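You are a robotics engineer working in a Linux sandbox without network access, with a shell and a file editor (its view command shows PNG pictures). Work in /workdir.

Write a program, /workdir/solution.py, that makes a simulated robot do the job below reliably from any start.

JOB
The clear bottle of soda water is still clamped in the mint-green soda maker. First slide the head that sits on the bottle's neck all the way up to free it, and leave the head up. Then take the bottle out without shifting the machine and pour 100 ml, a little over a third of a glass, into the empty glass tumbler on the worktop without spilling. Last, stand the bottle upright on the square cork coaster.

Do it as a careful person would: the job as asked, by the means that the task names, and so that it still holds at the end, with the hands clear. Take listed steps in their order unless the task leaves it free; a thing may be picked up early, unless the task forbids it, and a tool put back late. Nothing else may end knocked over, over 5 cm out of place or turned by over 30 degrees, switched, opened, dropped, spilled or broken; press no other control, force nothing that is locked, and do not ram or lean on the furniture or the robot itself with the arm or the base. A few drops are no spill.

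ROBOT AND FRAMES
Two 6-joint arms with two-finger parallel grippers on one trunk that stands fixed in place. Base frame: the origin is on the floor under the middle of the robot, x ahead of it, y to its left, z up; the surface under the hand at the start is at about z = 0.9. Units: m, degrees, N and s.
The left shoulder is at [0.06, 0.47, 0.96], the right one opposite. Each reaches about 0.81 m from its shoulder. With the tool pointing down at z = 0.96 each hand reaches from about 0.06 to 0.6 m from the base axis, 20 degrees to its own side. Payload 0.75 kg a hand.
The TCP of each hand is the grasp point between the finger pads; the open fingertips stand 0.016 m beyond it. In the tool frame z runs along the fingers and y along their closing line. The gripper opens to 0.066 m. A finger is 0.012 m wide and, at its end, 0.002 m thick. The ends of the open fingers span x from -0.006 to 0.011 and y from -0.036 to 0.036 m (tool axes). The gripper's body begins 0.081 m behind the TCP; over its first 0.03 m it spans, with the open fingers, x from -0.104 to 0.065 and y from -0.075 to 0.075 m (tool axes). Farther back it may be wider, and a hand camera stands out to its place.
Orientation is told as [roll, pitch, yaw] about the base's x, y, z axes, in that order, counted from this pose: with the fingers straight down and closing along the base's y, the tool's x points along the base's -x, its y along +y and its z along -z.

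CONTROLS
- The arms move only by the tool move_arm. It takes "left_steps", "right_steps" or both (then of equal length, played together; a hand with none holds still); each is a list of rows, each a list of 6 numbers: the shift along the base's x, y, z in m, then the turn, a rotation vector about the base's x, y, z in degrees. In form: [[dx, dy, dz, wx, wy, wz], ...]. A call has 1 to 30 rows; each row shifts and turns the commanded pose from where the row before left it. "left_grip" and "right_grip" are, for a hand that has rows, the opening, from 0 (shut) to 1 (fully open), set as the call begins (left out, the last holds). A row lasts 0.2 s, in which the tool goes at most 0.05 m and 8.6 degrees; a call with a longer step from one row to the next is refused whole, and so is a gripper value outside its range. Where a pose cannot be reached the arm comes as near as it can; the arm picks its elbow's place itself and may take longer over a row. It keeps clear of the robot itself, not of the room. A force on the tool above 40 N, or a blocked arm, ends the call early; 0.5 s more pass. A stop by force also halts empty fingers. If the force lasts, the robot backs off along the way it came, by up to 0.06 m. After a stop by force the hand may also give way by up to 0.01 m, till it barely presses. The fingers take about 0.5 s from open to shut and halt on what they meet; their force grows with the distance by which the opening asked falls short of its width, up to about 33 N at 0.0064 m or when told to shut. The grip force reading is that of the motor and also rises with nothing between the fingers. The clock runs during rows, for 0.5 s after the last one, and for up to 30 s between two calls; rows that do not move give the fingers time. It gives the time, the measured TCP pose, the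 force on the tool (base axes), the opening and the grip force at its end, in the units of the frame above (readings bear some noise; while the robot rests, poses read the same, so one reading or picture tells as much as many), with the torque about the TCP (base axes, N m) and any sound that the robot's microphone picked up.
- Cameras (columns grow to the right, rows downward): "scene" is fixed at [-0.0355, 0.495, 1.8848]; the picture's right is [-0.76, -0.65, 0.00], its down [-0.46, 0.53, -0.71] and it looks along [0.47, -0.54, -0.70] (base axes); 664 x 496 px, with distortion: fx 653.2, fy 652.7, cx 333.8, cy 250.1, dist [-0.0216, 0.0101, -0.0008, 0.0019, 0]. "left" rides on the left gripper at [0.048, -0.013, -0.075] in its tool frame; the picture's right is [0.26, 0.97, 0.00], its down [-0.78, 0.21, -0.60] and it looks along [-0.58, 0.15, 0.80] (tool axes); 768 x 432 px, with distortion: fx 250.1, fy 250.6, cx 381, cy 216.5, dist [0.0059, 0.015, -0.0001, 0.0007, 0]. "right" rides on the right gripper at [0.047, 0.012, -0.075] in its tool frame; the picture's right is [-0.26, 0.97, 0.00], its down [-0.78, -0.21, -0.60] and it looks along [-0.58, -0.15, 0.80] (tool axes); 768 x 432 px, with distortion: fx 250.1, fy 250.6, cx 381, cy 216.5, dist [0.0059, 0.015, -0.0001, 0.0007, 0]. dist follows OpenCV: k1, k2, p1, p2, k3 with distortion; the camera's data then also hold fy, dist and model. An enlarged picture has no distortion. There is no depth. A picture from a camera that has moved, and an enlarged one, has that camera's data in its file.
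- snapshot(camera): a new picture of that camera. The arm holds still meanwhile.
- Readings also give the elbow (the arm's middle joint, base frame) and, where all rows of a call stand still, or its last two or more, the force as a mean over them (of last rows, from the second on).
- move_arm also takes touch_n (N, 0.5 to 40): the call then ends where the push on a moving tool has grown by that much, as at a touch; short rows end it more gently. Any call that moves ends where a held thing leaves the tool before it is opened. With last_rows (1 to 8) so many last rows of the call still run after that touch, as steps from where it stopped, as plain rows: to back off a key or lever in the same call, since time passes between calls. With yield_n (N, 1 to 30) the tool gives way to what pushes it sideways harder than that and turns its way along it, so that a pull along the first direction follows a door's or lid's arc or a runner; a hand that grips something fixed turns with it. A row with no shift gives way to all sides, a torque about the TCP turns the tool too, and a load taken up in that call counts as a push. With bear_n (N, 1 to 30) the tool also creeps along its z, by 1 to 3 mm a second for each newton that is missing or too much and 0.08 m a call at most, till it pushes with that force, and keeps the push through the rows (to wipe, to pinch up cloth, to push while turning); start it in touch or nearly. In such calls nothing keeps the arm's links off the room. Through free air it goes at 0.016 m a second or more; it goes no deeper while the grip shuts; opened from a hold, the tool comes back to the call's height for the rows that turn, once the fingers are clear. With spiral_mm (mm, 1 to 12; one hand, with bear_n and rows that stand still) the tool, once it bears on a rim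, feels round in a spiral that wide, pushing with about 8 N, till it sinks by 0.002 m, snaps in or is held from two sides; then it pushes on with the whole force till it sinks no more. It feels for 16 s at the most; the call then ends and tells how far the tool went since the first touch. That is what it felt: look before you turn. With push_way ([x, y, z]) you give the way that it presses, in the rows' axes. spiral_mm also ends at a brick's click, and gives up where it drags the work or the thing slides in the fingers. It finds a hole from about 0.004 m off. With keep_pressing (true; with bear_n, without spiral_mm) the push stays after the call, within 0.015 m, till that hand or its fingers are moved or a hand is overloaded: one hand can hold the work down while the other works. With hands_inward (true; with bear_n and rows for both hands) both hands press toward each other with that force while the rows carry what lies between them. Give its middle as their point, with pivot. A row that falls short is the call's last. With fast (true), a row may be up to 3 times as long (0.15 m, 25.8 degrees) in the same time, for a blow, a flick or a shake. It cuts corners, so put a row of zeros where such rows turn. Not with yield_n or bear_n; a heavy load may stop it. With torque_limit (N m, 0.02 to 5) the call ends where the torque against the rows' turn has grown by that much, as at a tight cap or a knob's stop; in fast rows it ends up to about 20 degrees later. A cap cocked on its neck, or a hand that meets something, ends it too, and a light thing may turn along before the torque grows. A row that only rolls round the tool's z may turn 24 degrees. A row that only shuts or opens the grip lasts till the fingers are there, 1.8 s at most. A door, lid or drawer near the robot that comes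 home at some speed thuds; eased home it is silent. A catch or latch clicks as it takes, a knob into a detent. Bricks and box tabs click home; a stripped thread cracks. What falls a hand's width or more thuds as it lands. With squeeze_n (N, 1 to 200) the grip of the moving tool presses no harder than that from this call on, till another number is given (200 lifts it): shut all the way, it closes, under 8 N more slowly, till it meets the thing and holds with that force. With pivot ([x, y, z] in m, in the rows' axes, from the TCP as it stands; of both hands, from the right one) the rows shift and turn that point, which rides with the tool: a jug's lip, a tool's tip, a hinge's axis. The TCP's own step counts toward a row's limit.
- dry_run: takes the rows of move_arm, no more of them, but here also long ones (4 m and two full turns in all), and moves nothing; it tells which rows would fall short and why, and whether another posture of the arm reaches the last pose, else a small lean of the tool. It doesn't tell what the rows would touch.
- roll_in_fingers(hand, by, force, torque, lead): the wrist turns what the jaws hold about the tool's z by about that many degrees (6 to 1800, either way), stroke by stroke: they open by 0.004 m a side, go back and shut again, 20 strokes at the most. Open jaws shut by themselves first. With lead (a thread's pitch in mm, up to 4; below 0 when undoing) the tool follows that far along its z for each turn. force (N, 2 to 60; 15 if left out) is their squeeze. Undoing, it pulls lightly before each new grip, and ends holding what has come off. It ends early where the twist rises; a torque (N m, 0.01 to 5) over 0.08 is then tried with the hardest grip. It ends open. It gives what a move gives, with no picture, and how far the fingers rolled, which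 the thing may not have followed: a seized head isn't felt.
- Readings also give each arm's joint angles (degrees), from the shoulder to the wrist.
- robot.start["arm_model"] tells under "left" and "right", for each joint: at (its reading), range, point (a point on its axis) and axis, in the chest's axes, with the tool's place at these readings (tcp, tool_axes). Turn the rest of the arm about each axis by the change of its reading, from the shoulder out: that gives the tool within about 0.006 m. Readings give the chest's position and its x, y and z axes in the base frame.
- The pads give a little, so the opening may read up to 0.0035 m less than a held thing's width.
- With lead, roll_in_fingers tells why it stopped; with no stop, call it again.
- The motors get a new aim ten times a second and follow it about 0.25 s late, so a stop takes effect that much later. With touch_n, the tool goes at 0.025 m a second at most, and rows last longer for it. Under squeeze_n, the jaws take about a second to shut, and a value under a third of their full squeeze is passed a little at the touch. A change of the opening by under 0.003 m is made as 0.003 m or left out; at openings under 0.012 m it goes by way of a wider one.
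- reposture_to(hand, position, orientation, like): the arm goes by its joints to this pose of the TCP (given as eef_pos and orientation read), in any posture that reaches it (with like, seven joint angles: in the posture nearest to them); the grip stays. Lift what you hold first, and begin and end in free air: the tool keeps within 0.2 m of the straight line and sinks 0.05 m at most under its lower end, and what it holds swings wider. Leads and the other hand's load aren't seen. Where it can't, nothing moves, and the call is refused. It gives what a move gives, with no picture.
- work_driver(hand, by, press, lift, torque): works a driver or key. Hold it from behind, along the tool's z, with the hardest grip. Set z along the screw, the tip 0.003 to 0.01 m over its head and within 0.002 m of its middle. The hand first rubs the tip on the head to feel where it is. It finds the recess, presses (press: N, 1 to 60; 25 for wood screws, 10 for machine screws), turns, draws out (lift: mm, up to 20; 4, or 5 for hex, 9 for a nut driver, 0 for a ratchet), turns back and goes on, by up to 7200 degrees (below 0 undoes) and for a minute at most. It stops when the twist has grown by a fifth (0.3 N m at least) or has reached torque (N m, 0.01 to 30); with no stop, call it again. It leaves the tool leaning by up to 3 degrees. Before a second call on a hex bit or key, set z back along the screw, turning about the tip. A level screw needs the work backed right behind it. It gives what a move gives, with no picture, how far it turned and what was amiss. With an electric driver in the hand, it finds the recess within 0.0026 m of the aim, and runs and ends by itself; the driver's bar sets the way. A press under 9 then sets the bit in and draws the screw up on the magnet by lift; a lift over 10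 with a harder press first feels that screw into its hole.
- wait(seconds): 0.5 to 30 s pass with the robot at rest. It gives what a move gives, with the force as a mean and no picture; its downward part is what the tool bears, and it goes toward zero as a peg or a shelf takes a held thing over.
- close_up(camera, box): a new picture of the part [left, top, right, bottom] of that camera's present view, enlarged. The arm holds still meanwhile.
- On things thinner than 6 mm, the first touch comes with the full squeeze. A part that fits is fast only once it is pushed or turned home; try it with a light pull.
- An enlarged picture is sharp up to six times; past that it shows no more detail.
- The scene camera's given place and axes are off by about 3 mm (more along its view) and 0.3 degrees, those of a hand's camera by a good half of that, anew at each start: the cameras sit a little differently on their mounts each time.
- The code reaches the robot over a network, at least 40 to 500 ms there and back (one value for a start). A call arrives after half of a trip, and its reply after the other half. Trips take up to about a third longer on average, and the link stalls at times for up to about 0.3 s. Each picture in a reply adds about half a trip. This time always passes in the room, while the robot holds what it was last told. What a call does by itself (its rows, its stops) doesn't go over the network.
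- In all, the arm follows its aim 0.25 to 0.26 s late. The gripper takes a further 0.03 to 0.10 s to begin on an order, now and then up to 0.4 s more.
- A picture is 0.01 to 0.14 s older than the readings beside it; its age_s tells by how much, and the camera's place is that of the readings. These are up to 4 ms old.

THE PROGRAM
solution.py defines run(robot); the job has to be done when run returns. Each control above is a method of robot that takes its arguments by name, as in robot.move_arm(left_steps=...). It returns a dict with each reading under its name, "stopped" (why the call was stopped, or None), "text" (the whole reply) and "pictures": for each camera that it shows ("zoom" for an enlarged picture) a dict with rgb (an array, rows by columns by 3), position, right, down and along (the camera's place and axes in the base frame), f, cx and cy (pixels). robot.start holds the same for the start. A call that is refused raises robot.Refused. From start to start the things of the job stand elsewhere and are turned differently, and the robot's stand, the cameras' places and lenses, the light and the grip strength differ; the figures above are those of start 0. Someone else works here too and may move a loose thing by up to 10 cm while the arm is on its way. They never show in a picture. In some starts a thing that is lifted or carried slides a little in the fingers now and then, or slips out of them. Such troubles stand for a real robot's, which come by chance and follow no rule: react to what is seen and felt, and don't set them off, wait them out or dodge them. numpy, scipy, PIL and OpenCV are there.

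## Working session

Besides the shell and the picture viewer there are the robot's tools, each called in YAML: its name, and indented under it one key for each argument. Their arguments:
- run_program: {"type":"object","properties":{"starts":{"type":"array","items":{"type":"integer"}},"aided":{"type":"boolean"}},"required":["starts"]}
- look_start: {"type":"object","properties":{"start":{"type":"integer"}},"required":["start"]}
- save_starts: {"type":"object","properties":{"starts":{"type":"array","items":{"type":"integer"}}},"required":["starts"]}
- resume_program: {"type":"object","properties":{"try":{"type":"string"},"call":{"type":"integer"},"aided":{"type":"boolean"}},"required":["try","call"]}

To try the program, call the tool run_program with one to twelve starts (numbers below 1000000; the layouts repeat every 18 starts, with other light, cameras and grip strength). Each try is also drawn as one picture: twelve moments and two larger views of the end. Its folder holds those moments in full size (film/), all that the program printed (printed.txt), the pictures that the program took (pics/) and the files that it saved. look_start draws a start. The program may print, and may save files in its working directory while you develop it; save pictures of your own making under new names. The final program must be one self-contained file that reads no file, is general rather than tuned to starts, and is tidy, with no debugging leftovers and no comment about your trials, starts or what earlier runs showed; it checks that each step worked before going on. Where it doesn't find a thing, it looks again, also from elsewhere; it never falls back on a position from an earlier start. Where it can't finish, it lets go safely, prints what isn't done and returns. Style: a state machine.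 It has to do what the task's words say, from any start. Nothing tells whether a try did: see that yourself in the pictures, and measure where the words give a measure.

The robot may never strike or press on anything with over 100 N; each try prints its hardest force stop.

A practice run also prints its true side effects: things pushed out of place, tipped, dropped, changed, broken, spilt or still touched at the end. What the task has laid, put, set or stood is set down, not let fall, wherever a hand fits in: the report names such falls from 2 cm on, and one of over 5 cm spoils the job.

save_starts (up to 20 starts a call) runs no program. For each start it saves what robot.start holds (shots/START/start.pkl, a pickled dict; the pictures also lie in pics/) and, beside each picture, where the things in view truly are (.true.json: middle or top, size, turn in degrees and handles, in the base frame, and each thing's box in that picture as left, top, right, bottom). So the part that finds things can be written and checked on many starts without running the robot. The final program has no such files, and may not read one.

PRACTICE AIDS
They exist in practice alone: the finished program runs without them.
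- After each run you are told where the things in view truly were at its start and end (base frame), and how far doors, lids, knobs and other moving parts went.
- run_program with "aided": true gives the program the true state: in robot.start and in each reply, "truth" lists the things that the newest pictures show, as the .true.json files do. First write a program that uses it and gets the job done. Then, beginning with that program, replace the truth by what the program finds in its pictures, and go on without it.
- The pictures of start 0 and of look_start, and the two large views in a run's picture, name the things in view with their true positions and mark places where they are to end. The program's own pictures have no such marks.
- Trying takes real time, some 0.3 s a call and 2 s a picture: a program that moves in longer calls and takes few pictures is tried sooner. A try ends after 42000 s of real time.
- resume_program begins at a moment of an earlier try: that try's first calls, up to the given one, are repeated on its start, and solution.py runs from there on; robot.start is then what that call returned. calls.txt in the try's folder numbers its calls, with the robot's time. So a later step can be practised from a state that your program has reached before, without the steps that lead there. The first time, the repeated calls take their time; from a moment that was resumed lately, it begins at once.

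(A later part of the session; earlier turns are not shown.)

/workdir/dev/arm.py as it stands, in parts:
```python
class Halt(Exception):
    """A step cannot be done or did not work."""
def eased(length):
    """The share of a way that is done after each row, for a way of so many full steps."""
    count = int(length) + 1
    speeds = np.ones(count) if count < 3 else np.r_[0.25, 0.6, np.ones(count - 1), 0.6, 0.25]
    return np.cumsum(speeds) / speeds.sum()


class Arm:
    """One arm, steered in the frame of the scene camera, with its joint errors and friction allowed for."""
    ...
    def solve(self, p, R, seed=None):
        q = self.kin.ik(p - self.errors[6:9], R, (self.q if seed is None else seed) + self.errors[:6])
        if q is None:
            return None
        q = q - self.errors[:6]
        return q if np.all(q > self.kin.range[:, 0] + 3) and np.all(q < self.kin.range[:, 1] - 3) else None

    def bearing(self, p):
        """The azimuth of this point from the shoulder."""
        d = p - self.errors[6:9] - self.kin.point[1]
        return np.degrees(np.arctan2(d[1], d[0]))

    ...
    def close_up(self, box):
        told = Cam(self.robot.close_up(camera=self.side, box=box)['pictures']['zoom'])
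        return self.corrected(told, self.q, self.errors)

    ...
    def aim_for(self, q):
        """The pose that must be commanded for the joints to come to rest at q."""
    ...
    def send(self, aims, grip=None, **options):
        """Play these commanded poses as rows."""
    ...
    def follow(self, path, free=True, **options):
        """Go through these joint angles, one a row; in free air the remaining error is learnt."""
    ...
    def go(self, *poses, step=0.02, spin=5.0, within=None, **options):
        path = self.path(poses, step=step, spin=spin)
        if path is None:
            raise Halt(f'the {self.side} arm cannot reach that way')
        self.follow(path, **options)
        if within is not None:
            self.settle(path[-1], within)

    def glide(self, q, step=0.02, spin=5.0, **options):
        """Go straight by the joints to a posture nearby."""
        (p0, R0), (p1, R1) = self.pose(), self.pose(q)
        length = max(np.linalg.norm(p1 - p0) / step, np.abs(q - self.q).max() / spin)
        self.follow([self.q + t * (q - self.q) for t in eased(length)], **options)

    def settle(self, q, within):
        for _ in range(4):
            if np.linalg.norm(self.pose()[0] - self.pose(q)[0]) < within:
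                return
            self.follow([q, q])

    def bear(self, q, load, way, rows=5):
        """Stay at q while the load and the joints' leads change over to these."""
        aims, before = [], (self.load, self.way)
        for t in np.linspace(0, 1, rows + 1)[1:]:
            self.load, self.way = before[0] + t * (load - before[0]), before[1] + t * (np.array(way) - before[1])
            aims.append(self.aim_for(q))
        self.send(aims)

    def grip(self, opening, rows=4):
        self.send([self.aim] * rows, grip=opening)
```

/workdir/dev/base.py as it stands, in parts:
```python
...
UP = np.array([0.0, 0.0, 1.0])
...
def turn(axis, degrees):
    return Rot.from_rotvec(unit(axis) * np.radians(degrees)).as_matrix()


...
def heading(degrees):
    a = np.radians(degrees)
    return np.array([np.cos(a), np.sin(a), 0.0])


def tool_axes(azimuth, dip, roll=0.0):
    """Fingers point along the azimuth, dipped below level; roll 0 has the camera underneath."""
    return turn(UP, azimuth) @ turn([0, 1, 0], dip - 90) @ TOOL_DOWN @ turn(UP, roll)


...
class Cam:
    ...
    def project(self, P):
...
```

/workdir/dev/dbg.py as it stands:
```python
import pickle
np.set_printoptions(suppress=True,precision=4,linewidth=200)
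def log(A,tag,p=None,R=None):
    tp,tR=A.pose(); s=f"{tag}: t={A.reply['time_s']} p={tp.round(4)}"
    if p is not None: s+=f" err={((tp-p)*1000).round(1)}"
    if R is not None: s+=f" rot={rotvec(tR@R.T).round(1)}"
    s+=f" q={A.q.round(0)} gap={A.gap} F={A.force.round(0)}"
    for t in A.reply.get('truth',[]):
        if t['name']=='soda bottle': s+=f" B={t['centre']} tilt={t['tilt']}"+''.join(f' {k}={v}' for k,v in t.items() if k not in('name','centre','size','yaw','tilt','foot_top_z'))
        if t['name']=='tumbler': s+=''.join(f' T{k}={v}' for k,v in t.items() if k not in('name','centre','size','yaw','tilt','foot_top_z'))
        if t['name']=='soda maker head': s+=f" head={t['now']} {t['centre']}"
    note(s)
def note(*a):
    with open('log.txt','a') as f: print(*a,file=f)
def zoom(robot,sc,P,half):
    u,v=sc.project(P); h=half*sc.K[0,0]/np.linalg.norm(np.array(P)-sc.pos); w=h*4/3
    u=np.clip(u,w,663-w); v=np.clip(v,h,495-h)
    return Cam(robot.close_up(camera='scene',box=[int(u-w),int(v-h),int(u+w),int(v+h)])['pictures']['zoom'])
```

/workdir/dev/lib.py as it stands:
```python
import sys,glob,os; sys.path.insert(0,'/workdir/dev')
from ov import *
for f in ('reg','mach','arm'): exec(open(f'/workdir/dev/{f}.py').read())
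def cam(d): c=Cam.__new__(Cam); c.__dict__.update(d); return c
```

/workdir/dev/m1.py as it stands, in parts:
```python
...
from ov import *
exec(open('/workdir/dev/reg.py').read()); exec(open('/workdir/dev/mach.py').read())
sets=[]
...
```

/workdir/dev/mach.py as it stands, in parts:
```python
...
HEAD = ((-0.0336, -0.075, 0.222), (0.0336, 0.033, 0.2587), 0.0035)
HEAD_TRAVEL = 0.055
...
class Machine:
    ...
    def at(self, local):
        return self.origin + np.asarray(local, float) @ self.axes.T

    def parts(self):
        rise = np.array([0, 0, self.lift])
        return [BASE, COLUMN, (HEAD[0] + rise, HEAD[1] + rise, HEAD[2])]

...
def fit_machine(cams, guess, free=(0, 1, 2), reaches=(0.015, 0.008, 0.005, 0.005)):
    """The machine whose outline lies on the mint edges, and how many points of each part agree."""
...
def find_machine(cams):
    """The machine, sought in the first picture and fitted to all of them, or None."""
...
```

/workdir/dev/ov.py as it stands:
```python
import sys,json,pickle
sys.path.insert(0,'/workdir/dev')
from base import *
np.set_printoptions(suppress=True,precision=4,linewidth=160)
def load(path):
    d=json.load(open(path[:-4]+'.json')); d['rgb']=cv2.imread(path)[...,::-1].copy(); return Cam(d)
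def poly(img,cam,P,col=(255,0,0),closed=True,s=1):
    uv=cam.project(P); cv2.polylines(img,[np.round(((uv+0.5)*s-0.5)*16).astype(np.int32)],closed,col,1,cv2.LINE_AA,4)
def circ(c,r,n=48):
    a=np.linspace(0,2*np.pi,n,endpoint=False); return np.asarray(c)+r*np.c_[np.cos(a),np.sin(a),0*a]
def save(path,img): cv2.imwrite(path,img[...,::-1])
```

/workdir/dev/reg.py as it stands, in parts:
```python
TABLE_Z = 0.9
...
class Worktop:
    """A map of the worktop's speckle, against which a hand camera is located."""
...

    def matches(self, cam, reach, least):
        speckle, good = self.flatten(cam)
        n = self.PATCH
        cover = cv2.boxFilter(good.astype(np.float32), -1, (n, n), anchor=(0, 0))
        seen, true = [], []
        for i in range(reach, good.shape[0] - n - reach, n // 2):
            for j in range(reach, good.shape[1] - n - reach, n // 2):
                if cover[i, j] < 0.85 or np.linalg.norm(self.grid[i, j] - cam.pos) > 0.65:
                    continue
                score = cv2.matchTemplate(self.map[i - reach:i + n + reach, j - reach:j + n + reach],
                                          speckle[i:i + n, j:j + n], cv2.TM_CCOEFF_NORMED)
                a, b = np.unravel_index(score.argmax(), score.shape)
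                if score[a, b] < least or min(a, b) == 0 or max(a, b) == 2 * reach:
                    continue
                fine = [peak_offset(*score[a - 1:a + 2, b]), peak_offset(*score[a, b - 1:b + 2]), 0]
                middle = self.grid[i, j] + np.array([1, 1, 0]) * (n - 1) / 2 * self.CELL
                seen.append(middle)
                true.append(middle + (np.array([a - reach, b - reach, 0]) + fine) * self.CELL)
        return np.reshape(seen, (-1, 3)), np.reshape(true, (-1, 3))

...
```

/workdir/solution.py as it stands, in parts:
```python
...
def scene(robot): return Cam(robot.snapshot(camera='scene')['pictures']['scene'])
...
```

View /workdir/pics/a.png

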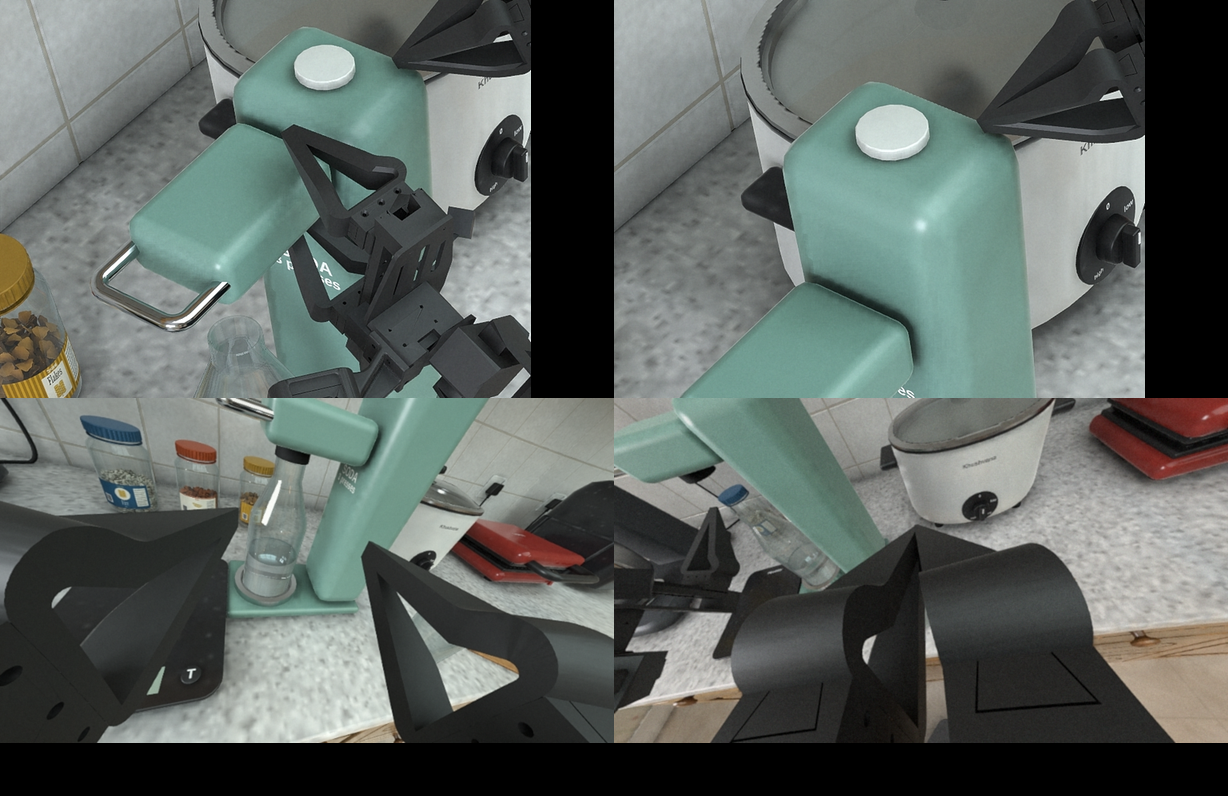

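```bash
cd /workdir && cat > dev/shape.py <<'E'


BOTTLE = np.array([(0.0, 0.0375), (0.118, 0.0375), (0.169, 0.0173), (0.189, 0.0173)])     # height, radius
TUMBLER = np.array([(0.0, 0.034), (0.1, 0.034)])
GRIP_HEIGHT = 0.1755        # on the bottle's neck, above its foot
SEAT_HEIGHT = 0.016         # of the bottle's foot in the machine
COASTER_SIDE, COASTER_HEIGHT = 0.09, 0.005


def ring(radius, count=24):
    angles = np.linspace(0, 2 * np.pi, count, endpoint=False)
    return radius * np.c_[np.cos(angles), np.sin(angles), np.zeros(count)]


def lattice(low, high, pitch=0.02):
    return np.array(list(itertools.product(*[np.linspace(a, b, int((b - a) / pitch) + 2) for a, b in zip(low, high)])))


HAND_POINTS = np.vstack([lattice((-0.04, -0.075, -0.115), (0.065, 0.075, -0.075)),
                         lattice((-0.104, -0.04, -0.125), (-0.04, 0.04, -0.081)),
                         lattice((-0.045, -0.045, -0.24), (0.045, 0.045, -0.115), 0.03)])
BOTTLE_POINTS = np.vstack([ring(np.interp(h, *BOTTLE.T), 16) + h * UP for h in np.linspace(0, 0.189, 14)])


def cylinder_distance(points, foot, radius, height):
    d = points - foot
    out = np.c_[np.hypot(d[:, 0], d[:, 1]) - radius, d[:, 2] - height]
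    return (np.linalg.norm(np.maximum(out, 0), axis=1) + np.minimum(out.max(1), 0)).min()


def machine_distance(points, machine):
    local = (points - machine.origin) @ machine.axes
    return min(np.linalg.norm(np.maximum(np.maximum(low - local, local - high), 0), axis=1).min() for low, high, _ in machine.parts())


class Hold:
    """How the bottle lies in a hand: its foot and axes in the tool frame."""

    def __init__(self, pose, foot):
        p, R = pose
        self.foot, self.axes = (foot - p) @ R, R.T

    def points(self, pose, local=BOTTLE_POINTS):
        p, R = pose
        return p + (self.foot + local @ self.axes.T) @ R.T

    def pose(self, place, R, local=np.zeros(3)):
        """The tool pose with these axes that has this point of the bottle at this place."""
        return place - R @ (self.foot + self.axes @ local), R
E
cat > dev/job.py <<'E'


class Job:
    def __init__(self, robot):
        self.robot = robot
        self.left, self.right = Arm(robot, 'left'), Arm(robot, 'right')
        self.scene = Cam(robot.start['pictures']['scene'])
        self.worktop = self.machine = self.tumbler = self.coaster = self.bottle = None
        self.holder = self.hold = None
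        self.views = []

    # Looking

    def look(self):
        self.scene = Cam(self.robot.snapshot(camera='scene')['pictures']['scene'])
        return self.scene

    def zoom(self, point, half):
        """An enlarged scene picture that reaches so far above and below this point."""
        rows, columns = self.scene.rgb.shape[:2]
        h = half * self.scene.K[0, 0] / np.linalg.norm(point - self.scene.pos)
        size = np.array([h * columns / rows, h])
        middle = np.clip(self.scene.project(point), size, [columns - 1, rows - 1] - size)
        box = np.r_[middle - size, middle + size].astype(int).tolist()
        return Cam(self.robot.close_up(camera='scene', box=box)['pictures']['zoom'])

    def head_lift(self, expected):
        """How far the head stands above its lowest place, or None if that cannot be seen."""
        cam = self.zoom(self.machine.at([0, -0.05, 0.27]), 0.12)
        fits = [fit_machine([cam], Machine(*self.machine.pose[:3], lift), free=(0, 1, 2, 3)) for lift in expected]
        machine, agreeing = max(fits, key=lambda fit: fit[1][2])
        note('head_lift', machine.pose, agreeing)
        return machine.lift if agreeing[2] >= 12 and agreeing[1] >= 20 else None

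    # Planning

    def clearance(self, pose, hold=None):
        """How far the hand, and the bottle in it, are from the tumbler and the machine."""
        points = pose[0] + HAND_POINTS @ pose[1].T
        if hold is not None:
            points = np.vstack([points, hold.points(pose)])
        return min(cylinder_distance(points, self.tumbler, TUMBLER[-1, 1], TUMBLER[-1, 0]), machine_distance(points, self.machine))

    def travel(self, arm, goal, hold=None, start=None, margin=0.02):
        """Joint angles along the lowest way to this pose that keeps clear, or None."""
        q = arm.q if start is None else start
        begin = arm.pose(q)
        margin = min(margin, self.clearance(begin, hold) - 0.003, self.clearance(goal, hold) - 0.003)
        for height in (None, 0.245, 0.305):
            over = [] if height is None else [(np.r_[p[:2], max(p[2], TABLE_Z + height)], R) for p, R in (begin, goal)]
            path = arm.path(over + [goal], seed=q)
            if path is not None and all(self.clearance(arm.pose(q1), hold) >= margin for q1 in path):
                return path
        return None

    def move(self, arm, goal, within=None):
        path = self.travel(arm, goal, self.hold if arm is self.holder else None)
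        if path is None:
            raise Halt(f'the {arm.side} hand finds no clear way')
        arm.follow(path)
        if within is not None:
            arm.settle(path[-1], within)

    def neck_pose(self, arm, foot):
        """The pose and clearance in which this arm best holds the neck of a bottle that stands there."""
        options = []
        for swing in range(20, 61, 5):
            pose = foot + GRIP_HEIGHT * UP, tool_axes(arm.bearing(foot) + arm.sign * swing, 0, 180)
            q = arm.solve(*pose, level_posture(arm, foot, swing))
            if q is not None and q[2] > 35:
                options.append((min(self.clearance(pose), 0.04) - abs(swing - 30) * 1e-4, pose))
        return max(options, key=lambda option: option[0]) if options else (-1, None)

    def parking_place(self):
        """A bare spot of the worktop that both hands reach."""
        options = []
        for local in itertools.product((-0.15, -0.135, -0.12), np.arange(-0.5, 0.0, 0.02), (0,)):
            foot = self.machine.at(local)
            room = min(np.linalg.norm((foot - self.tumbler)[:2]) - 0.072, np.linalg.norm((foot - self.coaster)[:2]) - 0.09)
            if room > 0.02 and self.worktop.bare(foot, 0.05):
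                room = min(room, 0.04, self.neck_pose(self.left, foot)[0], self.neck_pose(self.right, foot)[0])
                options.append((room + 0.02 * local[1] - 0.1 * abs(local[0] + 0.135), room, foot))
        _, room, foot = max(options, key=lambda option: option[0], default=(0, 0, None))
        if room < 0.012:
            raise Halt('there is no free place to hand the bottle over')
        return foot

    # Handling the bottle

    def take_hold(self, arm, foot):
        arm.grip(0.0, 6)
        if not 0.027 < arm.gap < 0.038:
            raise Halt("the fingers did not shut on the bottle's neck")
        pose = arm.pose()
        self.holder, self.hold = arm, Hold(pose, foot)
        arm.load, arm.load_place = 3.2, self.hold.points((np.zeros(3), np.eye(3)), 0.05 * UP)

    def set_down(self, foot, R):
        arm = self.holder
        self.move(arm, self.hold.pose(foot + 0.018 * UP, R), within=0.002)
        arm.go(self.hold.pose(foot - 0.001 * UP, R), step=0.005, free=False)
        log(arm, 'touch', *self.hold.pose(foot, R))
        arm.bear(arm.solve(*self.hold.pose(foot - 0.001 * UP, R)), 0, arm.way, 4)
        log(arm, 'rest', *self.hold.pose(foot, R))
        self.bottle = np.r_[self.hold.points(arm.pose(), np.zeros(3))[:2], foot[2]]
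        arm.grip(1.0, 5)
        self.holder = self.hold = None
        arm.load_place = np.zeros(3)
        log(arm, 'open')
        p, R = arm.pose()
        arm.go((p + 0.06 * UP - 0.02 * R[:, 2], R), step=0.015)
        log(arm, 'off')

    # States

    def survey(self):
        left, right = self.left, self.right
        first = self.scene
        left.assume([0.28, 0.17, 1.18], tool_axes(-25, 30, 180), [70, -19, 110, -52, 53, -115])
        self.look()
        self.machine = find_machine([self.scene, first]) or find_machine([self.scene]) or find_machine([first])
        if self.machine is None:
            raise Halt('the soda maker is not in view')
        right.assume([0.33, -0.26, 1.18], tool_axes(60, 28, 180), [17, -32, 117, 49, 53, 122])
        self.views = [self.scene, first] + [self.zoom(self.machine.at([-0.08, y, 0]), 0.16) for y in (-0.15, -0.42)]
        self.worktop = Worktop(self.views)
        self.views += [left.look(self.worktop), right.look(self.worktop)]
        left.assume([0.30, 0.05, 1.16], tool_axes(-30, 20, 230), [77, -4, 101, -69, 47, -160])
        self.views.append(left.look(self.worktop))
        left.assume(self.machine.at([-0.17, 0.03, 0.2]), tool_axes(-15, 3, 180), [55, -20, 140, -120, 45, -50])
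        self.views.append(left.look(self.worktop))
        right.assume([0.33, -0.14, 1.2], tool_axes(25, 30, 90), [60, -15, 105, -40, 50, 130])
        self.views.append(right.look(self.worktop))
        self.machine, _ = fit_machine(self.views, self.machine)
        note('machine', self.machine.pose, left.errors[:6], right.errors[:6], len(left.sightings), len(right.sightings))
        self.find_things()
        return 'RAISE_HEAD'

    def steadying_posture(self):
        """The right arm's posture with its fingertips on the column's top, beside the gas button."""
        tip = self.machine.at([-0.0295, -0.139, 0.335])
        for dip in range(20, -12, -2):
            R = tool_axes(self.right.bearing(tip), dip, 166)
            q = self.right.solve(tip - 0.016 * R[:, 2], R, np.array([50, 40, 50, 0, 30, 160.0]))
            if q is not None and q[2] > 19:
                return q
        raise Halt('the right hand cannot reach the machine to steady it')

    def raise_head(self):
        left, right = self.left, self.right
        p, R = right.pose(self.steadying_posture())
        near = right.solve(p - 0.09 * R[:, 2] + 0.02 * UP, R, self.steadying_posture())
        right.glide(near, step=0.04, spin=8)
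        self.machine, _ = fit_machine(self.views + [right.look(self.worktop)], self.machine)
        on = self.steadying_posture()
        above = on - [0, 1.8, 0, 0, 0, 0]
        right.glide(above, grip=0.0)
        right.settle(above, 0.004)
        log(right, 'Rabove', *right.pose(above))
        right.glide(on, step=0.005, free=False)
        log(right, 'Ron', *right.pose(on))
        right.bear(on, -8, [0, 1, 0, 0, 0, 0], 10)
        log(right, 'Rpress', *right.pose(on))
        self.push_head_up()
        right.bear(on, 0, [0, -1, 0, 0, 0, 0], 8)
        right.glide(above, step=0.005, free=False)
        right.glide(near)
        log(right, 'Rback')
        lift = self.head_lift([HEAD_TRAVEL])
        return 'TAKE_OUT'

    def push_head_up(self):
        """Lift the head from beneath with one finger, by turning the wrist."""
        left, machine = self.left, self.machine
        R = tool_axes(machine.pose[2] - 12, -2, 270)
        ahead = R[:, 2]
        p = machine.at([-0.012, -0.055, 0.248 + machine.lift])
        left.go((p - 0.08 * ahead, R), within=0.002)
        left.go((p, R), step=0.01, within=0.0015)
        left.go((p + 0.005 * UP, R), step=0.005, free=False)
        wrist, seed = p + 0.005 * UP - 0.2 * ahead, left.q

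        def finger(q=None):
            tcp, axes = left.pose(q)
            tip = min((tcp + 0.016 * axes[:, 2] + side * 0.033 * axes[:, 1] for side in (1, -1)), key=lambda end: end[2])
            return tip - machine.at([0, 0, HEAD[0][2]])

        def posture(rise):
            axes = turn(np.cross(ahead, UP), np.degrees(rise / 0.218)) @ R
            return left.solve(wrist + 0.2 * axes[:, 2], axes, seed)
        way = np.sign(posture(0.05) - posture(0)) * [0, 0, 0, 1, 1, 1]
        left.bear(posture(0), 13, way)
        offset = np.clip(finger()[2] - machine.lift, -0.004, 0.001)
        log(left, 'preload %s' % (finger() * 1000).round(1))
        rise, checked = 0.0, False
        for count in range(16):
            rest = HEAD_TRAVEL + 0.0003 + offset - finger()[2]
            if rest < 0.012 and not checked:
                checked, lift = True, self.head_lift([finger()[2] - offset])
                if lift is not None and abs(finger()[2] - lift - offset) < 0.005:
                    note('offset', offset, finger()[2] - lift)
                continue
            if rest < 0.0004 or rise > 0.08:
                break
            step = np.clip(rest - 0.008 if rest > 0.012 else 0.8 * rest, 0.0012, 0.006 if count < 2 else 0.014)
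            left.send([left.aim_for(posture(rise + step * t)) for t in eased(step / 0.003)])
            rise += step
            log(left, 'rise %.1f finger %s' % (rise * 1000, (finger() * 1000).round(1)))
        top = left.q
        left.bear(top, 0, -way, 6)
        log(left, 'unloaded %s' % (finger() * 1000).round(1))
        p, R = left.pose(top)
        left.go((p - 0.007 * UP, R), step=0.005, free=False)
        log(left, 'down %s' % (finger() * 1000).round(1))
        left.go((p - 0.007 * UP - 0.09 * R[:, 2], R), step=0.015)
        log(left, 'back')

    def take_out(self):
        left, right = self.left, self.right
        rest = right.solve(np.array([0.33, -0.33, 1.19]), tool_axes(0, 30, 180), np.array([45, 0, 110, 110, -60, 90.0]))
        right.glide(np.r_[(right.q[:3] + rest[:3]) / 2, 0, -15, right.q[5]], step=0.04, spin=7)
        right.glide(rest, step=0.04, spin=7, grip=1.0)
        log(right, 'rest')
        right.look(self.worktop)
        self.machine = Machine(*self.machine.pose[:3], HEAD_TRAVEL)
        neck = self.machine.at([0, 0, SEAT_HEIGHT + GRIP_HEIGHT])
        R = tool_axes(max(self.machine.pose[2] - 15, left.bearing(neck) + 20), 0, 180)
        ahead = R[:, 2]
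        left.go((neck - 0.11 * ahead, R), within=0.002)
        self.machine, agreeing = fit_machine([left.look(self.worktop), self.zoom(neck, 0.17)], self.machine)
        note('machine', self.machine.pose, agreeing)
        foot = self.machine.at([0, 0, SEAT_HEIGHT])
        neck = foot + GRIP_HEIGHT * UP
        left.go((neck + 0.002 * ahead, R), step=0.01, within=0.001)
        log(left, 'at neck', neck, R)
        self.take_hold(left, foot)
        log(left, 'shut', neck, R)
        p = left.pose()[0] + 0.02 * UP
        left.go((p, R), step=0.005, within=0.003)
        log(left, 'lift', p, R)
        left.go((p - 0.135 * ahead, R), step=0.0125)
        log(left, 'out')
        return 'PARK'

    def park(self):
        left = self.left
        self.find_things()
        foot = self.parking_place()
        note('park', foot, self.tumbler, self.coaster)
        self.set_down(foot, self.neck_pose(left, foot)[1][1])
        left.go((np.array([0.30, 0.25, 1.17]), tool_axes(-20, 25, 180)), step=0.03)
        return 'PICK_UP'

    def pick_up(self):
        right = self.right
        self.find_things()
        _, (p, R) = self.neck_pose(right, self.bottle)
        self.move(right, (p + 0.05 * UP - 0.05 * R[:, 2], R), within=0.003)
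        self.views += [right.look(self.worktop), self.left.look(self.worktop), self.look(), self.zoom(self.bottle + 0.09 * UP, 0.14)]
        right.go((p - 0.03 * R[:, 2] + 0.003 * UP, R), (p + 0.002 * R[:, 2], R), step=0.01, within=0.0015)
        log(right, 'at neck', p, R)
        self.take_hold(right, self.bottle)
        log(right, 'shut', p, R)
        right.go((right.pose()[0] + 0.02 * UP, R), step=0.007)
        log(right, 'lift')
        return 'POUR'

    def pouring_pose(self, azimuth, tilt):
        """The tool pose with the bottle tilted so far to the left, its lip coming down over the tumbler."""
        tilts = (0, 30, 55, 70, 78)
        before = np.interp(tilt, tilts, (0.09, 0.06, 0.018, 0.008, 0.008))
        above = np.interp(tilt, tilts, (0.11, 0.09, 0.06, 0.034, 0.024))
        toward = heading(azimuth + 90)
        axes = turn(heading(azimuth), -tilt)
        R = axes @ tool_axes(azimuth + 15, 0, 180)
        lip = self.tumbler + (TUMBLER[-1, 0] + above) * UP - before * toward
        mouth = lip - 0.016 * axes @ toward
        return self.hold.pose(mouth, R, BOTTLE[-1, 0] * UP)

    def pouring_azimuth(self):
        right = self.right
        for swing in range(65, 24, -5):
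            azimuth = max(right.bearing(self.tumbler) - swing, -10)
            poses = [self.pouring_pose(azimuth, tilt) for tilt in (0, 30, 55, 70, 78, 100)]
            way = self.travel(right, poses[0], self.hold)
            path = way and right.path(poses[1:], seed=way[-1])
            note('az', azimuth, path and [self.clearance(right.pose(q), self.hold).round(3) for q in path], path and path[-1])
            if path and min(q[4] for q in path) > -92 and min(self.clearance(right.pose(q), self.hold) for q in path) > 0.008:
                return azimuth
        raise Halt('the right hand cannot bring the bottle over the tumbler')

    def watch_tumbler(self, height=0.17, reach=0.26, azimuths=(-35, -25, -45, -15, -5)):
        """Put the left hand where its camera sees the tumbler from the side."""
        left = self.left
        for azimuth in azimuths:
            R = tool_axes(azimuth, np.degrees(np.arctan2(height - 0.03, reach)) - 17, 180)
            goal = self.tumbler + height * UP - reach * heading(azimuth) - R @ [0.048, -0.013, -0.075], R
            path = self.travel(left, goal)
            note('watch', azimuth, path and path[-1])
            if path is not None and path[-1][4] > 15:
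                left.follow(path)
                return
        raise Halt('the left hand cannot get a view of the tumbler')

    def stand(self):
        right = self.right
        self.find_things()
        foot = np.r_[self.coaster[:2], TABLE_Z + COASTER_HEIGHT]
        self.set_down(foot, self.neck_pose(right, foot)[1][1])
        p, R = right.pose()
        right.go((p + 0.04 * UP - 0.06 * R[:, 2], R))
        return 'DONE'


def level_posture(arm, point, swing):
    """A rough posture for a level hand at this point, turned outward from the arm's own bearing."""
    azimuth = arm.bearing(point) - arm.sign * swing / 2
    return np.array([-azimuth, 0, 110, -120, 50, -50.0]) if arm.sign > 0 else np.array([azimuth, 0, 110, 115, -60, 60.0])
E
python3 - <<'E'
import re
s=open('/workdir/dev/arm.py').read()
s=s.replace('''    def settle(self, q, within):''','''    def assume(self, p, R, like):
        """Glide to this pose, in the posture nearest to the given one."""
        q = self.solve(np.asarray(p, float), R, np.array(like, float))
        if q is None:
            raise Halt(f'the {self.side} arm cannot reach its outlook')
        self.glide(q, step=0.04, spin=7)

    def settle(self, q, within):''')
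open('/workdir/dev/arm.py','w').write(s)
s=open('/workdir/dev/reg.py').read()
s=s.replace('''    def matches(self, cam''','''    def bare(self, point, radius):
        return self.known[np.linalg.norm(self.grid[..., :2] - point[:2], axis=2) < radius].mean() > 0.97

    def matches(self, cam''')
open('/workdir/dev/reg.py','w').write(s)
E
cat > dev/e4.py <<'E'
class Dev(Job):
    def find_things(self):
        T={t['name']:t for t in self.robot.snapshot(camera='scene')['truth']}
        if not hasattr(self,'off'):
            b=T['soda bottle']['centre']; self.off=np.r_[self.machine.origin[:2]-b[:2],0]
        self.tumbler=np.r_[T['tumbler']['centre'][:2],TABLE_Z]+self.off
        self.coaster=np.r_[T['cork coaster']['centre'][:2],TABLE_Z]+self.off
        note('things',self.tumbler,self.coaster,np.array(T['soda bottle']['centre'])+self.off,self.bottle,self.off)
    def shots(self,tag):
        L=self.left; u,v=self.lc.project(self.tumbler+0.06*UP); h=0.085*250/np.linalg.norm(self.tumbler+0.06*UP-self.lc.pos); w=h*16/9
        c=L.close_up([int(u-w),int(max(v-h,0)),int(u+w),int(v+h)])
        z=self.zoom(self.tumbler+0.06*UP,0.085)
        r=self.right.look(self.worktop) if tag in (0,78,86) else None
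        self.D.append((tag,self.robot.wait(seconds=0.5)['time_s'],vars(c),vars(z),r and vars(r),self.right.pose()))
    def pour(self):
        R=self.right; self.D=[]
        self.watch_tumbler(); log(self.left,'watch'); self.lc=self.left.look(self.worktop)
        az=self.pouring_azimuth()
        self.move(R,self.pouring_pose(az,0)); self.shots(0)
        R.go(*[self.pouring_pose(az,t) for t in (30,55,70)],spin=4); log(R,'70',*self.pouring_pose(az,70)); self.shots(70)
        for t in (74,78,80,82,84,86,88,90):
            R.go(self.pouring_pose(az,t),spin=1,step=0.005); log(R,str(t),*self.pouring_pose(az,t)); self.shots(t); self.robot.wait(seconds=2); self.shots(t+.5)
        self.zoom(self.tumbler+0.1*UP,0.2)
        R.go(*[self.pouring_pose(az,t) for t in (78,70,55,30,0)],spin=4); log(R,'back'); self.shots(100)
        pickle.dump((self.D,self.tumbler,self.coaster,self.off,[vars(c) for c in self.views],vars(self.lc),vars(self.hold)),open('D.pkl','wb'))
        return 'STAND'
def run(robot):
    job=Dev(robot); state='SURVEY'
    while state!='DONE':
        note('==',state); state=getattr(job,state.lower())()
E
cat > dev/build.sh <<'E'
cd /workdir/dev; cat base.py reg.py mach.py shape.py arm.py dbg.py job.py $1 > ../solution.py
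E
sed -i '/^def zoom/,$d' dev/dbg.py; sh dev/build.sh e4.py
cat > dev/t5.py <<'E'
import sys; sys.path.insert(0,'/workdir')
from solution import *
import json
class Rb: pass
import solution
solution.note=lambda *a:None
for s in range(18):
    rb=Rb(); rb.start=pickle.load(open(f'/workdir/shots/{s}/start.pkl','rb'))
    T={t['name']:t for t in json.load(open(f'/workdir/shots/{s}/pics/000_scene.true.json'))['things']}
    J=Job(rb); J.machine=Machine(*T['soda bottle']['centre'][:2],0,0.055); J.tumbler=np.r_[T['tumbler']['centre'][:2],.9]; J.coaster=np.r_[T['cork coaster']['centre'][:2],.9]
    J.worktop=Worktop([J.scene]); J.worktop.known[:]=True
    t0=time.time(); foot=J.parking_place(); dt=time.time()-t0
    L,R=J.left,J.right
    neck=J.machine.at([0,0,.1915]); Rl=tool_axes(max(-15,L.bearing(neck)+20),0,180)
    L.q=L.solve(neck+0.02*UP-0.135*Rl[:,2],Rl,np.array([55,-20,140,-120,45,-50.])); h=Hold((neck,Rl),neck-GRIP_HEIGHT*UP)
    cl,pl=J.neck_pose(L,foot); way=J.travel(L,h.pose(foot+0.018*UP,pl[1]),h)
    out=f'{s} park {foot[:2].round(2)} {dt:.1f}s L {cl:.3f} z={way and max(L.pose(q)[0][2] for q in way):.2f} q={way[-1].round()}'
    L.q=L.solve(np.array([0.30,0.25,1.17]),tool_axes(-20,25,180),way[-1])
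    R.q=R.solve(np.array([0.33, -0.33, 1.19]), tool_axes(0, 30, 180), np.array([45, 0, 110, 110, -60, 90.0]))
    if s==0: print(R.q,L.q)
    cr,pr=J.neck_pose(R,foot); way=J.travel(R,pr); R.q=way[-1]; J.hold=Hold(pr,foot); out+=f' R {cr:.3f} {R.q.round()}'
    R.q=R.solve(pr[0]+0.02*UP,pr[1])
    try:
        az=J.pouring_azimuth(); R.q=J.travel(R,J.pouring_pose(az,0),J.hold)[-1]; out+=f' az {az:.0f} {R.solve(*J.pouring_pose(az,45)).round()}'
    except Halt as e: out+=' NOPOUR'
    cc,pc=J.neck_pose(R,J.coaster+.005*UP); way=J.travel(R,J.hold.pose(J.coaster+0.023*UP,pc[1]),J.hold); out+=f' C {cc:.3f} z={way and max(R.pose(q)[0][2] for q in way):.2f}'
    L.follow=lambda path: setattr(L,'q',path[-1])
    try: J.watch_tumbler(); out+=f' W {L.q.round()}'
    except Halt: out+=' NOWATCH'
    print(out)
E
python3 dev/t5.py
```

```text
[ 55.3006 -35.419  115.6717 128.9376 -66.3229  62.1769] [  66.2085  -35.6818  122.6137  -55.1966   52.8468 -115.3108]
0 park [0.38 0.15] 4.1s L 0.040 z=1.11 q=[  65.   -2.  126. -116.   58.  -48.] R 0.040 [ 74.  40.  65.  73. -43. 112.] NOPOUR C 0.040 z=1.21 W [  76.   12.  119. -117.   46.  -44.]
1 park [ 0.38 -0.05] 1.5s L 0.040 z=1.21 q=[  72.   24.   89. -113.   48.  -58.] R 0.040 [ 69.  11. 113.  61. -55. 133.] az -1 [ 80.  33.  69.  96. -68.  56.] C 0.040 z=1.10 W [108. -25. 159. -93.  70. -47.]Traceback (most recent call last):
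  File "/workdir/dev/t5.py", line 26, in <module>
    cc,pc=J.neck_pose(R,J.coaster+.005*UP); way=J.travel(R,J.hold.pose(J.coaster+0.023*UP,pc[1]),J.hold); out+=f' C {cc:.3f} z={way and max(R.pose(q)[0][2] for q in way):.2f}'
                                                                                                                               ^^^^^^^^^^^^^^^^^^^^^^^^^^^^^^^^^^^^^^^^^^^^^^^
TypeError: unsupported format string passed to NoneType.__format__
```

```bash
cd /workdir && cat > dev/t6.py <<'E'
import sys; sys.path.insert(0,'/workdir')
from solution import *
class Rb: pass
rb=Rb(); rb.start=pickle.load(open(f'/workdir/shots/0/start.pkl','rb'))
J=Job(rb); R=J.right
J.machine=Machine(.511,.165,0,.055)
for T in ((.472,-.082),(.343,.12),(.517,-.046),(.367,-.123),(.441,.06)):
    J.tumbler=np.r_[T,.9]; foot=np.array([.38,.15,.9]); J.hold=Hold((foot+GRIP_HEIGHT*UP,tool_axes(30,0,180)),foot)
    print(T,R.bearing(J.tumbler))
    for az in (-20,-10,0,10,20,30):
        q=np.array([60,10,100,80,-60,100.]); o=f'  az {az}'
        for t in (0,30,55,70,78,100):
            q1=R.solve(*J.pouring_pose(az,t),q)
            if q1 is None: o+=' None'; continue
            q=q1; o+=f' {J.clearance(R.pose(q),J.hold)*1000:.0f}'
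            if t in (0,78): o+=str(q.round())
        print(o)
E
python3 dev/t6.py
```

```text
(0.472, -0.082) 43.28121255913369
  az -20 35[ 60.   7. 114.  76. -69. 123.] 47 26 15 13[ 63.  28.  83. 100. -75.  31.] 23
  az -10 35[ 54.   3. 119.  65. -56. 130.] 47 26 15 13[ 61.  23.  92.  95. -64.  33.] 23
  az 0 35[ 46.   1. 122.  48. -44. 141.] 47 26 15 13[ 58.  18. 100.  87. -52.  36.] 23
  az 10 35[ 39.   1. 121.  24. -35. 160.] 47 26 15 13[ 54.  14. 105.  78. -41.  41.] 23
  az 20 None 47 26 15 13[ 50.  12. 109.  62. -29.  51.] 23
  az 30 None None 26 15 13[ 45.  11. 111.  35. -20.  72.] 23
(0.343, 0.12) 64.37889040695664
  az -20 35[ 85.  35.  70.  90. -90. 105.] 47 None None None None
  az -10 35[ 82.  27.  83.  85. -78. 110.] 47 26 15 None None
  az 0 35[ 78.  22.  92.  79. -66. 116.] 47 26 15 13[ 81.  48.  47. 104. -77.  15.] 23
  az 10 35[ 73.  18.  98.  69. -53. 123.] 47 26 15 13[ 79.  40.  63. 100. -64.  19.] 23
  az 20 34[ 68.  16. 101.  55. -41. 133.] 31 26 15 13[ 77.  34.  73.  95. -52.  23.] 23
  az 30 18[ 61.  16. 101.  33. -31. 151.] 7 10 11 11[ 74.  30.  81.  88. -39.  27.] 11
(0.517, -0.046) 42.85436332488345
  az -20 35[ 57.  16. 101.  76. -65. 120.] 40 14 4 0[ 60.  39.  64. 102. -74.  22.] 0
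  az -10 35[ 52.  12. 106.  66. -53. 127.] 47 25 15 12[ 58.  33.  76.  97. -62.  25.] 0
  az 0 35[ 45.  11. 109.  50. -41. 138.] 47 26 15 13[ 56.  27.  84.  91. -50.  29.] 0
  az 10 35[ 39.  11. 108.  26. -32. 157.] 47 26 15 13[ 52.  24.  91.  83. -38.  33.] 9
  az 20 None 47 26 15 13[ 48.  21.  95.  69. -26.  42.] 21
  az 30 None None 26 15 13[ 44.  20.  96.  42. -16.  64.] 23
(0.367, -0.123) 48.50103713077883
  az -20 35[ 75.  -6. 130.  84. -82. 125.] 47 26 15 13[ 73.  15. 104. 103. -83.  41.] 23
  az -10 35[ 68. -12. 137.  74. -68. 127.] 47 26 15 13[ 72.  10. 112.  97. -73.  42.] 23
  az 0 35[ 59. -16. 140.  60. -53. 134.] 47 26 15 13[ 70.   4. 119.  90. -63.  43.] 23
  az 10 35[ 48. -18. 142.  37. -40. 150.] 47 26 15 13[ 66.  -0. 125.  81. -51.  46.] 23
  az 20 None 47 26 15 13[ 61.  -4. 130.  68. -40.  52.] 23
  az 30 None 47 26 15 13[ 54.  -6. 132.  47. -29.  65.] 23
(0.441, 0.06) 54.29085791960997
  az -20 28[ 72.  27.  83.  85. -78. 111.] 33 14 10 None None
  az -10 20[ 68.  21.  92.  78. -66. 116.] 23 9 6 6[ 71.  48.  48. 104. -76.  15.] 4
  az 0 15[ 63.  18.  98.  69. -53. 123.] 14 1 0 0[ 69.  39.  63. 100. -64.  20.] 0
  az 10 12[ 57.  16. 101.  54. -41. 134.] 6 0 0 0[ 67.  34.  74.  95. -51.  23.] 0
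  az 20 8[ 51.  16. 102.  33. -31. 151.] 1 0 0 0[ 64.  29.  81.  88. -39.  27.] 0
  az 30 None 0 0 0 0[ 60.  27.  86.  78. -27.  33.] 0
```

```bash
cd /workdir && cat > dev/t6.py <<'E'
import sys; sys.path.insert(0,'/workdir')
from solution import *
class Rb: pass
rb=Rb(); rb.start=pickle.load(open(f'/workdir/shots/0/start.pkl','rb'))
J=Job(rb); R=J.right
J.machine=Machine(.511,.165,0,.055)
J.tumbler=np.r_[.472,-.082,.9]; foot=np.array([.38,.15,.9]); c,pr=J.neck_pose(R,foot); J.hold=Hold(pr,foot)
R.q=R.solve(pr[0]+0.02*UP,pr[1],np.array([74,40,65,73,-43,112.]))
goal=J.pouring_pose(-10,0); begin=R.pose()
for height in (None, 0.245, 0.305):
    over = [] if height is None else [(np.r_[p[:2], max(p[2], TABLE_Z + height)], R_) for p, R_ in (begin, goal)]
    path = R.path(over + [goal])
    print(height,path and [(J.clearance(R.pose(q),J.hold)*1000).round() for q in path])
for z in (1.1,1.14,1.18,1.205): print(R.solve(np.r_[begin[0][:2],z],begin[1]),R.solve(np.r_[goal[0][:2],z],goal[1]))
E
python3 dev/t6.py
```

```text
None [np.float64(33.0), np.float64(30.0), np.float64(26.0), np.float64(22.0), np.float64(19.0), np.float64(15.0), np.float64(11.0), np.float64(7.0), np.float64(4.0), np.float64(5.0), np.float64(6.0), np.float64(-10.0), np.float64(-22.0), np.float64(-29.0), np.float64(-30.0), np.float64(-23.0), np.float64(-10.0), np.float64(4.0), np.float64(21.0), np.float64(31.0), np.float64(35.0)]
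0.245 [np.float64(34.0), np.float64(38.0), np.float64(49.0), np.float64(60.0), np.float64(50.0), np.float64(40.0), np.float64(32.0), np.float64(28.0), np.float64(25.0), np.float64(21.0), np.float64(17.0), np.float64(13.0), np.float64(14.0), np.float64(-2.0), np.float64(-15.0), np.float64(-26.0), np.float64(-27.0), np.float64(-25.0), np.float64(-15.0), np.float64(-2.0), np.float64(14.0), np.float64(31.0), np.float64(35.0), np.float64(35.0), np.float64(35.0), np.float64(35.0)]
0.305 [np.float64(34.0), np.float64(38.0), np.float64(49.0), np.float64(64.0), np.float64(66.0), np.float64(66.0), np.float64(65.0), np.float64(51.0), np.float64(41.0), np.float64(33.0), np.float64(29.0), np.float64(25.0), np.float64(21.0), np.float64(17.0), np.float64(13.0), np.float64(15.0), np.float64(23.0), np.float64(29.0), np.float64(29.0), np.float64(29.0), np.float64(29.0), np.float64(29.0), np.float64(30.0), np.float64(34.0), np.float64(44.0), np.float64(37.0), np.float64(35.0), np.float64(35.0), np.float64(35.0), np.float64(35.0), np.float64(35.0), np.float64(35.0)]
[ 73.4838  40.0319  59.8452  78.6838 -41.7647 104.9305] [ 53.8316   2.7759 118.7479  65.3812 -55.8939 129.1534]
[ 73.484   38.85    54.2721  86.316  -40.8808  94.7802] [ 53.8324  -0.8321 114.6016  70.5313 -52.9777 120.3144]
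[ 73.4844  39.0088  46.3426  95.298  -40.9918  82.9093] [ 53.8324  -3.4319 109.5143  76.3243 -50.7799 110.9456]
[ 73.4847  40.1794  39.4193 101.7554 -41.8475  74.3057] [ 53.8325  -4.5476 105.8612  80.2047 -49.8092 104.8754]
```

```bash
cd /workdir && python3 - <<'E'
s=open('/workdir/dev/job.py').read()
s=s.replace('''        for height in (None, 0.245, 0.305):
            over = [] if height is None else [(np.r_[p[:2], max(p[2], TABLE_Z + height)], R) for p, R in (begin, goal)]
            path = arm.path(over + [goal], seed=q)
''','''        for height, back in itertools.product((0, 0.245, 0.305), (0, 0.03, 0.06)):
            over = [(np.r_[p[0] - back, p[1], max(p[2], TABLE_Z + height)], R) for p, R in (begin, goal)]
            path = arm.path((over if height or back else []) + [goal], seed=q)
''')
s=s.replace("itertools.product((-0.15, -0.135, -0.12), np.arange(-0.5, 0.0, 0.02), (0,))","itertools.product((-0.145, -0.125), np.arange(-0.5, -0.03, 0.02), (0,))")
s=s.replace("range(20, 61, 5)","range(20, 61, 10)")
s=s.replace("room + 0.02 * local[1] - 0.1 * abs(local[0] + 0.135)","room - 0.02 * abs(foot[1] - 0.02)")
open('/workdir/dev/job.py','w').write(s)
E
sh dev/build.sh e4.py; sed -i 's/z={way and max(R.pose(q)\[0\]\[2\] for q in way):.2f}/z={way and max(R.pose(q)[0][2] for q in way).round(2)}/' dev/t5.py; python3 dev/t5.py
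```

```text
[ 55.3006 -35.419  115.6717 128.9376 -66.3229  62.1769] [  66.2085  -35.6818  122.6137  -55.1966   52.8468 -115.3108]
0 park [0.37 0.03] 1.8s L 0.040 z=1.11 q=[  71.   12.  108. -116.   52.  -51.] R 0.040 [ 72.  20.  99.  63. -51. 129.] az -10 [ 58.  12. 104.  85. -56.  70.] C 0.040 z=1.1 W [  76.   12.  119. -117.   46.  -44.]
1 park [ 0.37 -0.05] 0.8s L 0.040 z=1.21 q=[  73.   23.   91. -113.   48.  -57.] R 0.040 [ 70.  10. 115.  61. -55. 134.] az -1 [ 80.  33.  69.  96. -68.  56.] C 0.040 z=1.1 W [108. -25. 159. -93.  70. -47.]
2 park [ 0.37 -0.07] 1.1s L 0.040 z=1.11 q=[  73.   26.   86. -112.   47.  -60.] R 0.040 [ 69.   7. 118.  62. -56. 134.] az -10 [ 70.  26.  82.  94. -67.  61.] C 0.040 z=1.1 W [  80.   -7.  143. -118.   52.  -38.]
3 park [0.42 0.11] 1.0s L 0.040 z=1.11 q=[  62.    7.  115. -116.   54.  -50.] R 0.040 [ 69.  37.  71.  71. -44. 115.] az -10 [ 62.  29.  77.  93. -60.  58.] C 0.040 z=1.1 W [  66.   -2.  137. -132.   43.  -32.]
4 park [0.37 0.03] 1.1s L 0.040 z=1.11 q=[  71.   12.  108. -116.   52.  -51.] R 0.040 [ 72.  20.  99.  63. -51. 129.] az -10 [ 58.  10. 106.  85. -56.  71.] C 0.040 z=1.1 W [  77.   12.  117. -116.   47.  -45.]
5 park [0.37 0.13] 0.3s L 0.040 z=1.11 q=[  68.   -1.  125. -116.   57.  -48.] R 0.039 [ 77.  41.  63.  80. -55. 107.] az -8 [ 75.  20.  92.  94. -70.  66.] C 0.040 z=1.1 W [  92.   -5.  141. -107.   59.  -42.]
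6 park [0.42 0.17] 0.8s L 0.040 z=1.11 q=[  59.    1.  123. -116.   57.  -49.] R 0.040 [ 71.  49.  48.  82. -41. 101.] az -10 [ 69.  24.  86.  93. -66.  63.] C 0.040 z=1.1 W [  80.   -4.  140. -118.   52.  -39.]
7 park [0.42 0.03] 1.2s L 0.040 z=1.11 q=[  65.   17.  101. -115.   50.  -54.] R 0.040 [ 67.  25.  92.  64. -49. 126.] az -10 [ 56.  21.  90.  88. -54.  64.] C 0.040 z=1.1 W [  67.    9.  123. -128.   41.  -37.]
8 park [0.42 0.11] 0.4s L 0.040 z=1.11 q=[  62.    7.  115. -116.   54.  -50.] R 0.040 [ 69.  37.  71.  71. -44. 115.] az -10 [ 67.  13. 103.  90. -64.  69.] C 0.040 z=1.1 W [  84.    6.  127. -112.   53.  -44.]
9 park [0.37 0.03] 0.6s L 0.040 z=1.11 q=[  71.   12.  108. -116.   52.  -51.] R 0.040 [ 72.  20.  99.  63. -51. 129.] az -10 [ 71.  -2. 123.  89. -68.  75.] C 0.040 z=1.1 W [  93.   16.  111. -101.   58.  -52.]
10 park [0.42 0.19] 0.7s L 0.040 z=1.11 q=[  58.   -2.  126. -116.   57.  -48.] R 0.040 [ 71.  56.  35.  89. -40.  91.] NOPOUR C 0.040 z=None W [  75.  -12.  148. -123.   49.  -36.]
11 park [ 0.44 -0.03] 0.5s L 0.037 z=1.21 q=[ 71.  47.  49. -91.  78. -84.] R 0.040 [ 63.  19. 101.  63. -51. 129.] az -7 [ 74.  29.  78.  95. -69.  60.] C 0.040 z=1.1 W [  88.  -14.  150. -110.   57.  -41.]
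12 park [0.37 0.03] 1.4s L 0.040 z=1.11 q=[  71.   12.  108. -116.   52.  -51.] R 0.040 [ 72.  20.  99.  63. -51. 129.] az -10 [ 57.   8. 110.  84. -56.  72.] C 0.040 z=1.1 W [  78.   15.  114. -114.   47.  -47.]
13 park [0.37 0.03] 1.1s L 0.040 z=1.11 q=[  71.   12.  108. -116.   52.  -51.] R 0.040 [ 72.  20.  99.  63. -51. 129.] az -10 [ 63.   3. 116.  86. -61.  74.] C 0.040 z=1.1 W [  85.   15.  113. -108.   52.  -50.]
14 park [ 0.42 -0.08] 0.4s L 0.040 z=1.21 q=[  69.   32.   75. -109.   44.  -65.] R 0.040 [ 63.  11. 113.  61. -55. 133.] az -8 [ 73.  31.  73.  96. -68.  58.] C 0.040 z=1.1 W [  83.  -14.  151. -115.   54.  -39.]
15 park [0.42 0.11] 0.5s L 0.040 z=1.11 q=[  62.    7.  115. -116.   54.  -50.] R 0.038 [ 74.  51.  45.  88. -66.  96.] az -10 [ 72.  18.  94.  93. -68.  66.] C 0.040 z=1.1 W [  87.   -1.  137. -111.   56.  -42.]
16 park [0.42 0.13] 0.8s L 0.040 z=1.11 q=[  61.    5.  118. -116.   55.  -49.] R 0.040 [ 70.  40.  64.  74. -43. 112.] az -10 [ 67.  23.  87.  92. -64.  63.] C 0.040 z=1.1 W [  78.   -3.  138. -120.   50.  -38.]
17 park [0.37 0.03] 0.7s L 0.040 z=1.11 q=[  71.   12.  108. -116.   52.  -51.] R 0.040 [ 72.  20.  99.  63. -51. 129.] az -10 [ 63.  12. 104.  87. -60.  70.] C 0.040 z=1.1 W [  80.    9.  123. -114.   50.  -44.]
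```

```bash
cd /workdir && python3 - <<'E'
s=open('/workdir/dev/job.py').read()
s=s.replace("options.append((min(self.clearance(pose), 0.04) - abs(swing - 30) * 1e-4, pose))","options.append((min(self.clearance(pose), 0.04) - abs(swing - 30) * 1e-4 - max(60 - q[2], 0) * 6e-4, pose))")
open('/workdir/dev/job.py','w').write(s)
E
sh dev/build.sh e4.py; python3 dev/t5.py | cut -c1-150 | sed -n '8p;12,13p;16,17p'
```

```text
6 park [0.42 0.13] 0.7s L 0.040 z=1.11 q=[  61.    5.  118. -116.   55.  -49.] R 0.037 [ 70.  40.  64.  74. -43. 112.] az -10 [ 69.  24.  86.  93. -66
10 park [0.42 0.17] 0.7s L 0.040 z=1.11 q=[  59.    1.  123. -116.   57.  -49.] R 0.032 [ 71.  49.  48.  82. -41. 100.] az -10 [ 70.  33.  71.  96. -6
11 park [ 0.44 -0.03] 0.6s L 0.032 z=1.21 q=[ 71.  47.  49. -91.  78. -84.] R 0.040 [ 63.  19. 101.  63. -51. 129.] az -7 [ 74.  29.  78.  95. -69.  6
14 park [ 0.42 -0.08] 0.4s L 0.040 z=1.21 q=[  69.   32.   75. -109.   44.  -65.] R 0.040 [ 63.  11. 113.  61. -55. 133.] az -8 [ 73.  31.  73.  96. -
15 park [0.42 0.11] 0.5s L 0.040 z=1.11 q=[  62.    7.  115. -116.   54.  -50.] R 0.034 [ 72.  42.  60.  81. -55. 106.] az -10 [ 72.  18.  94.  93. -6
```

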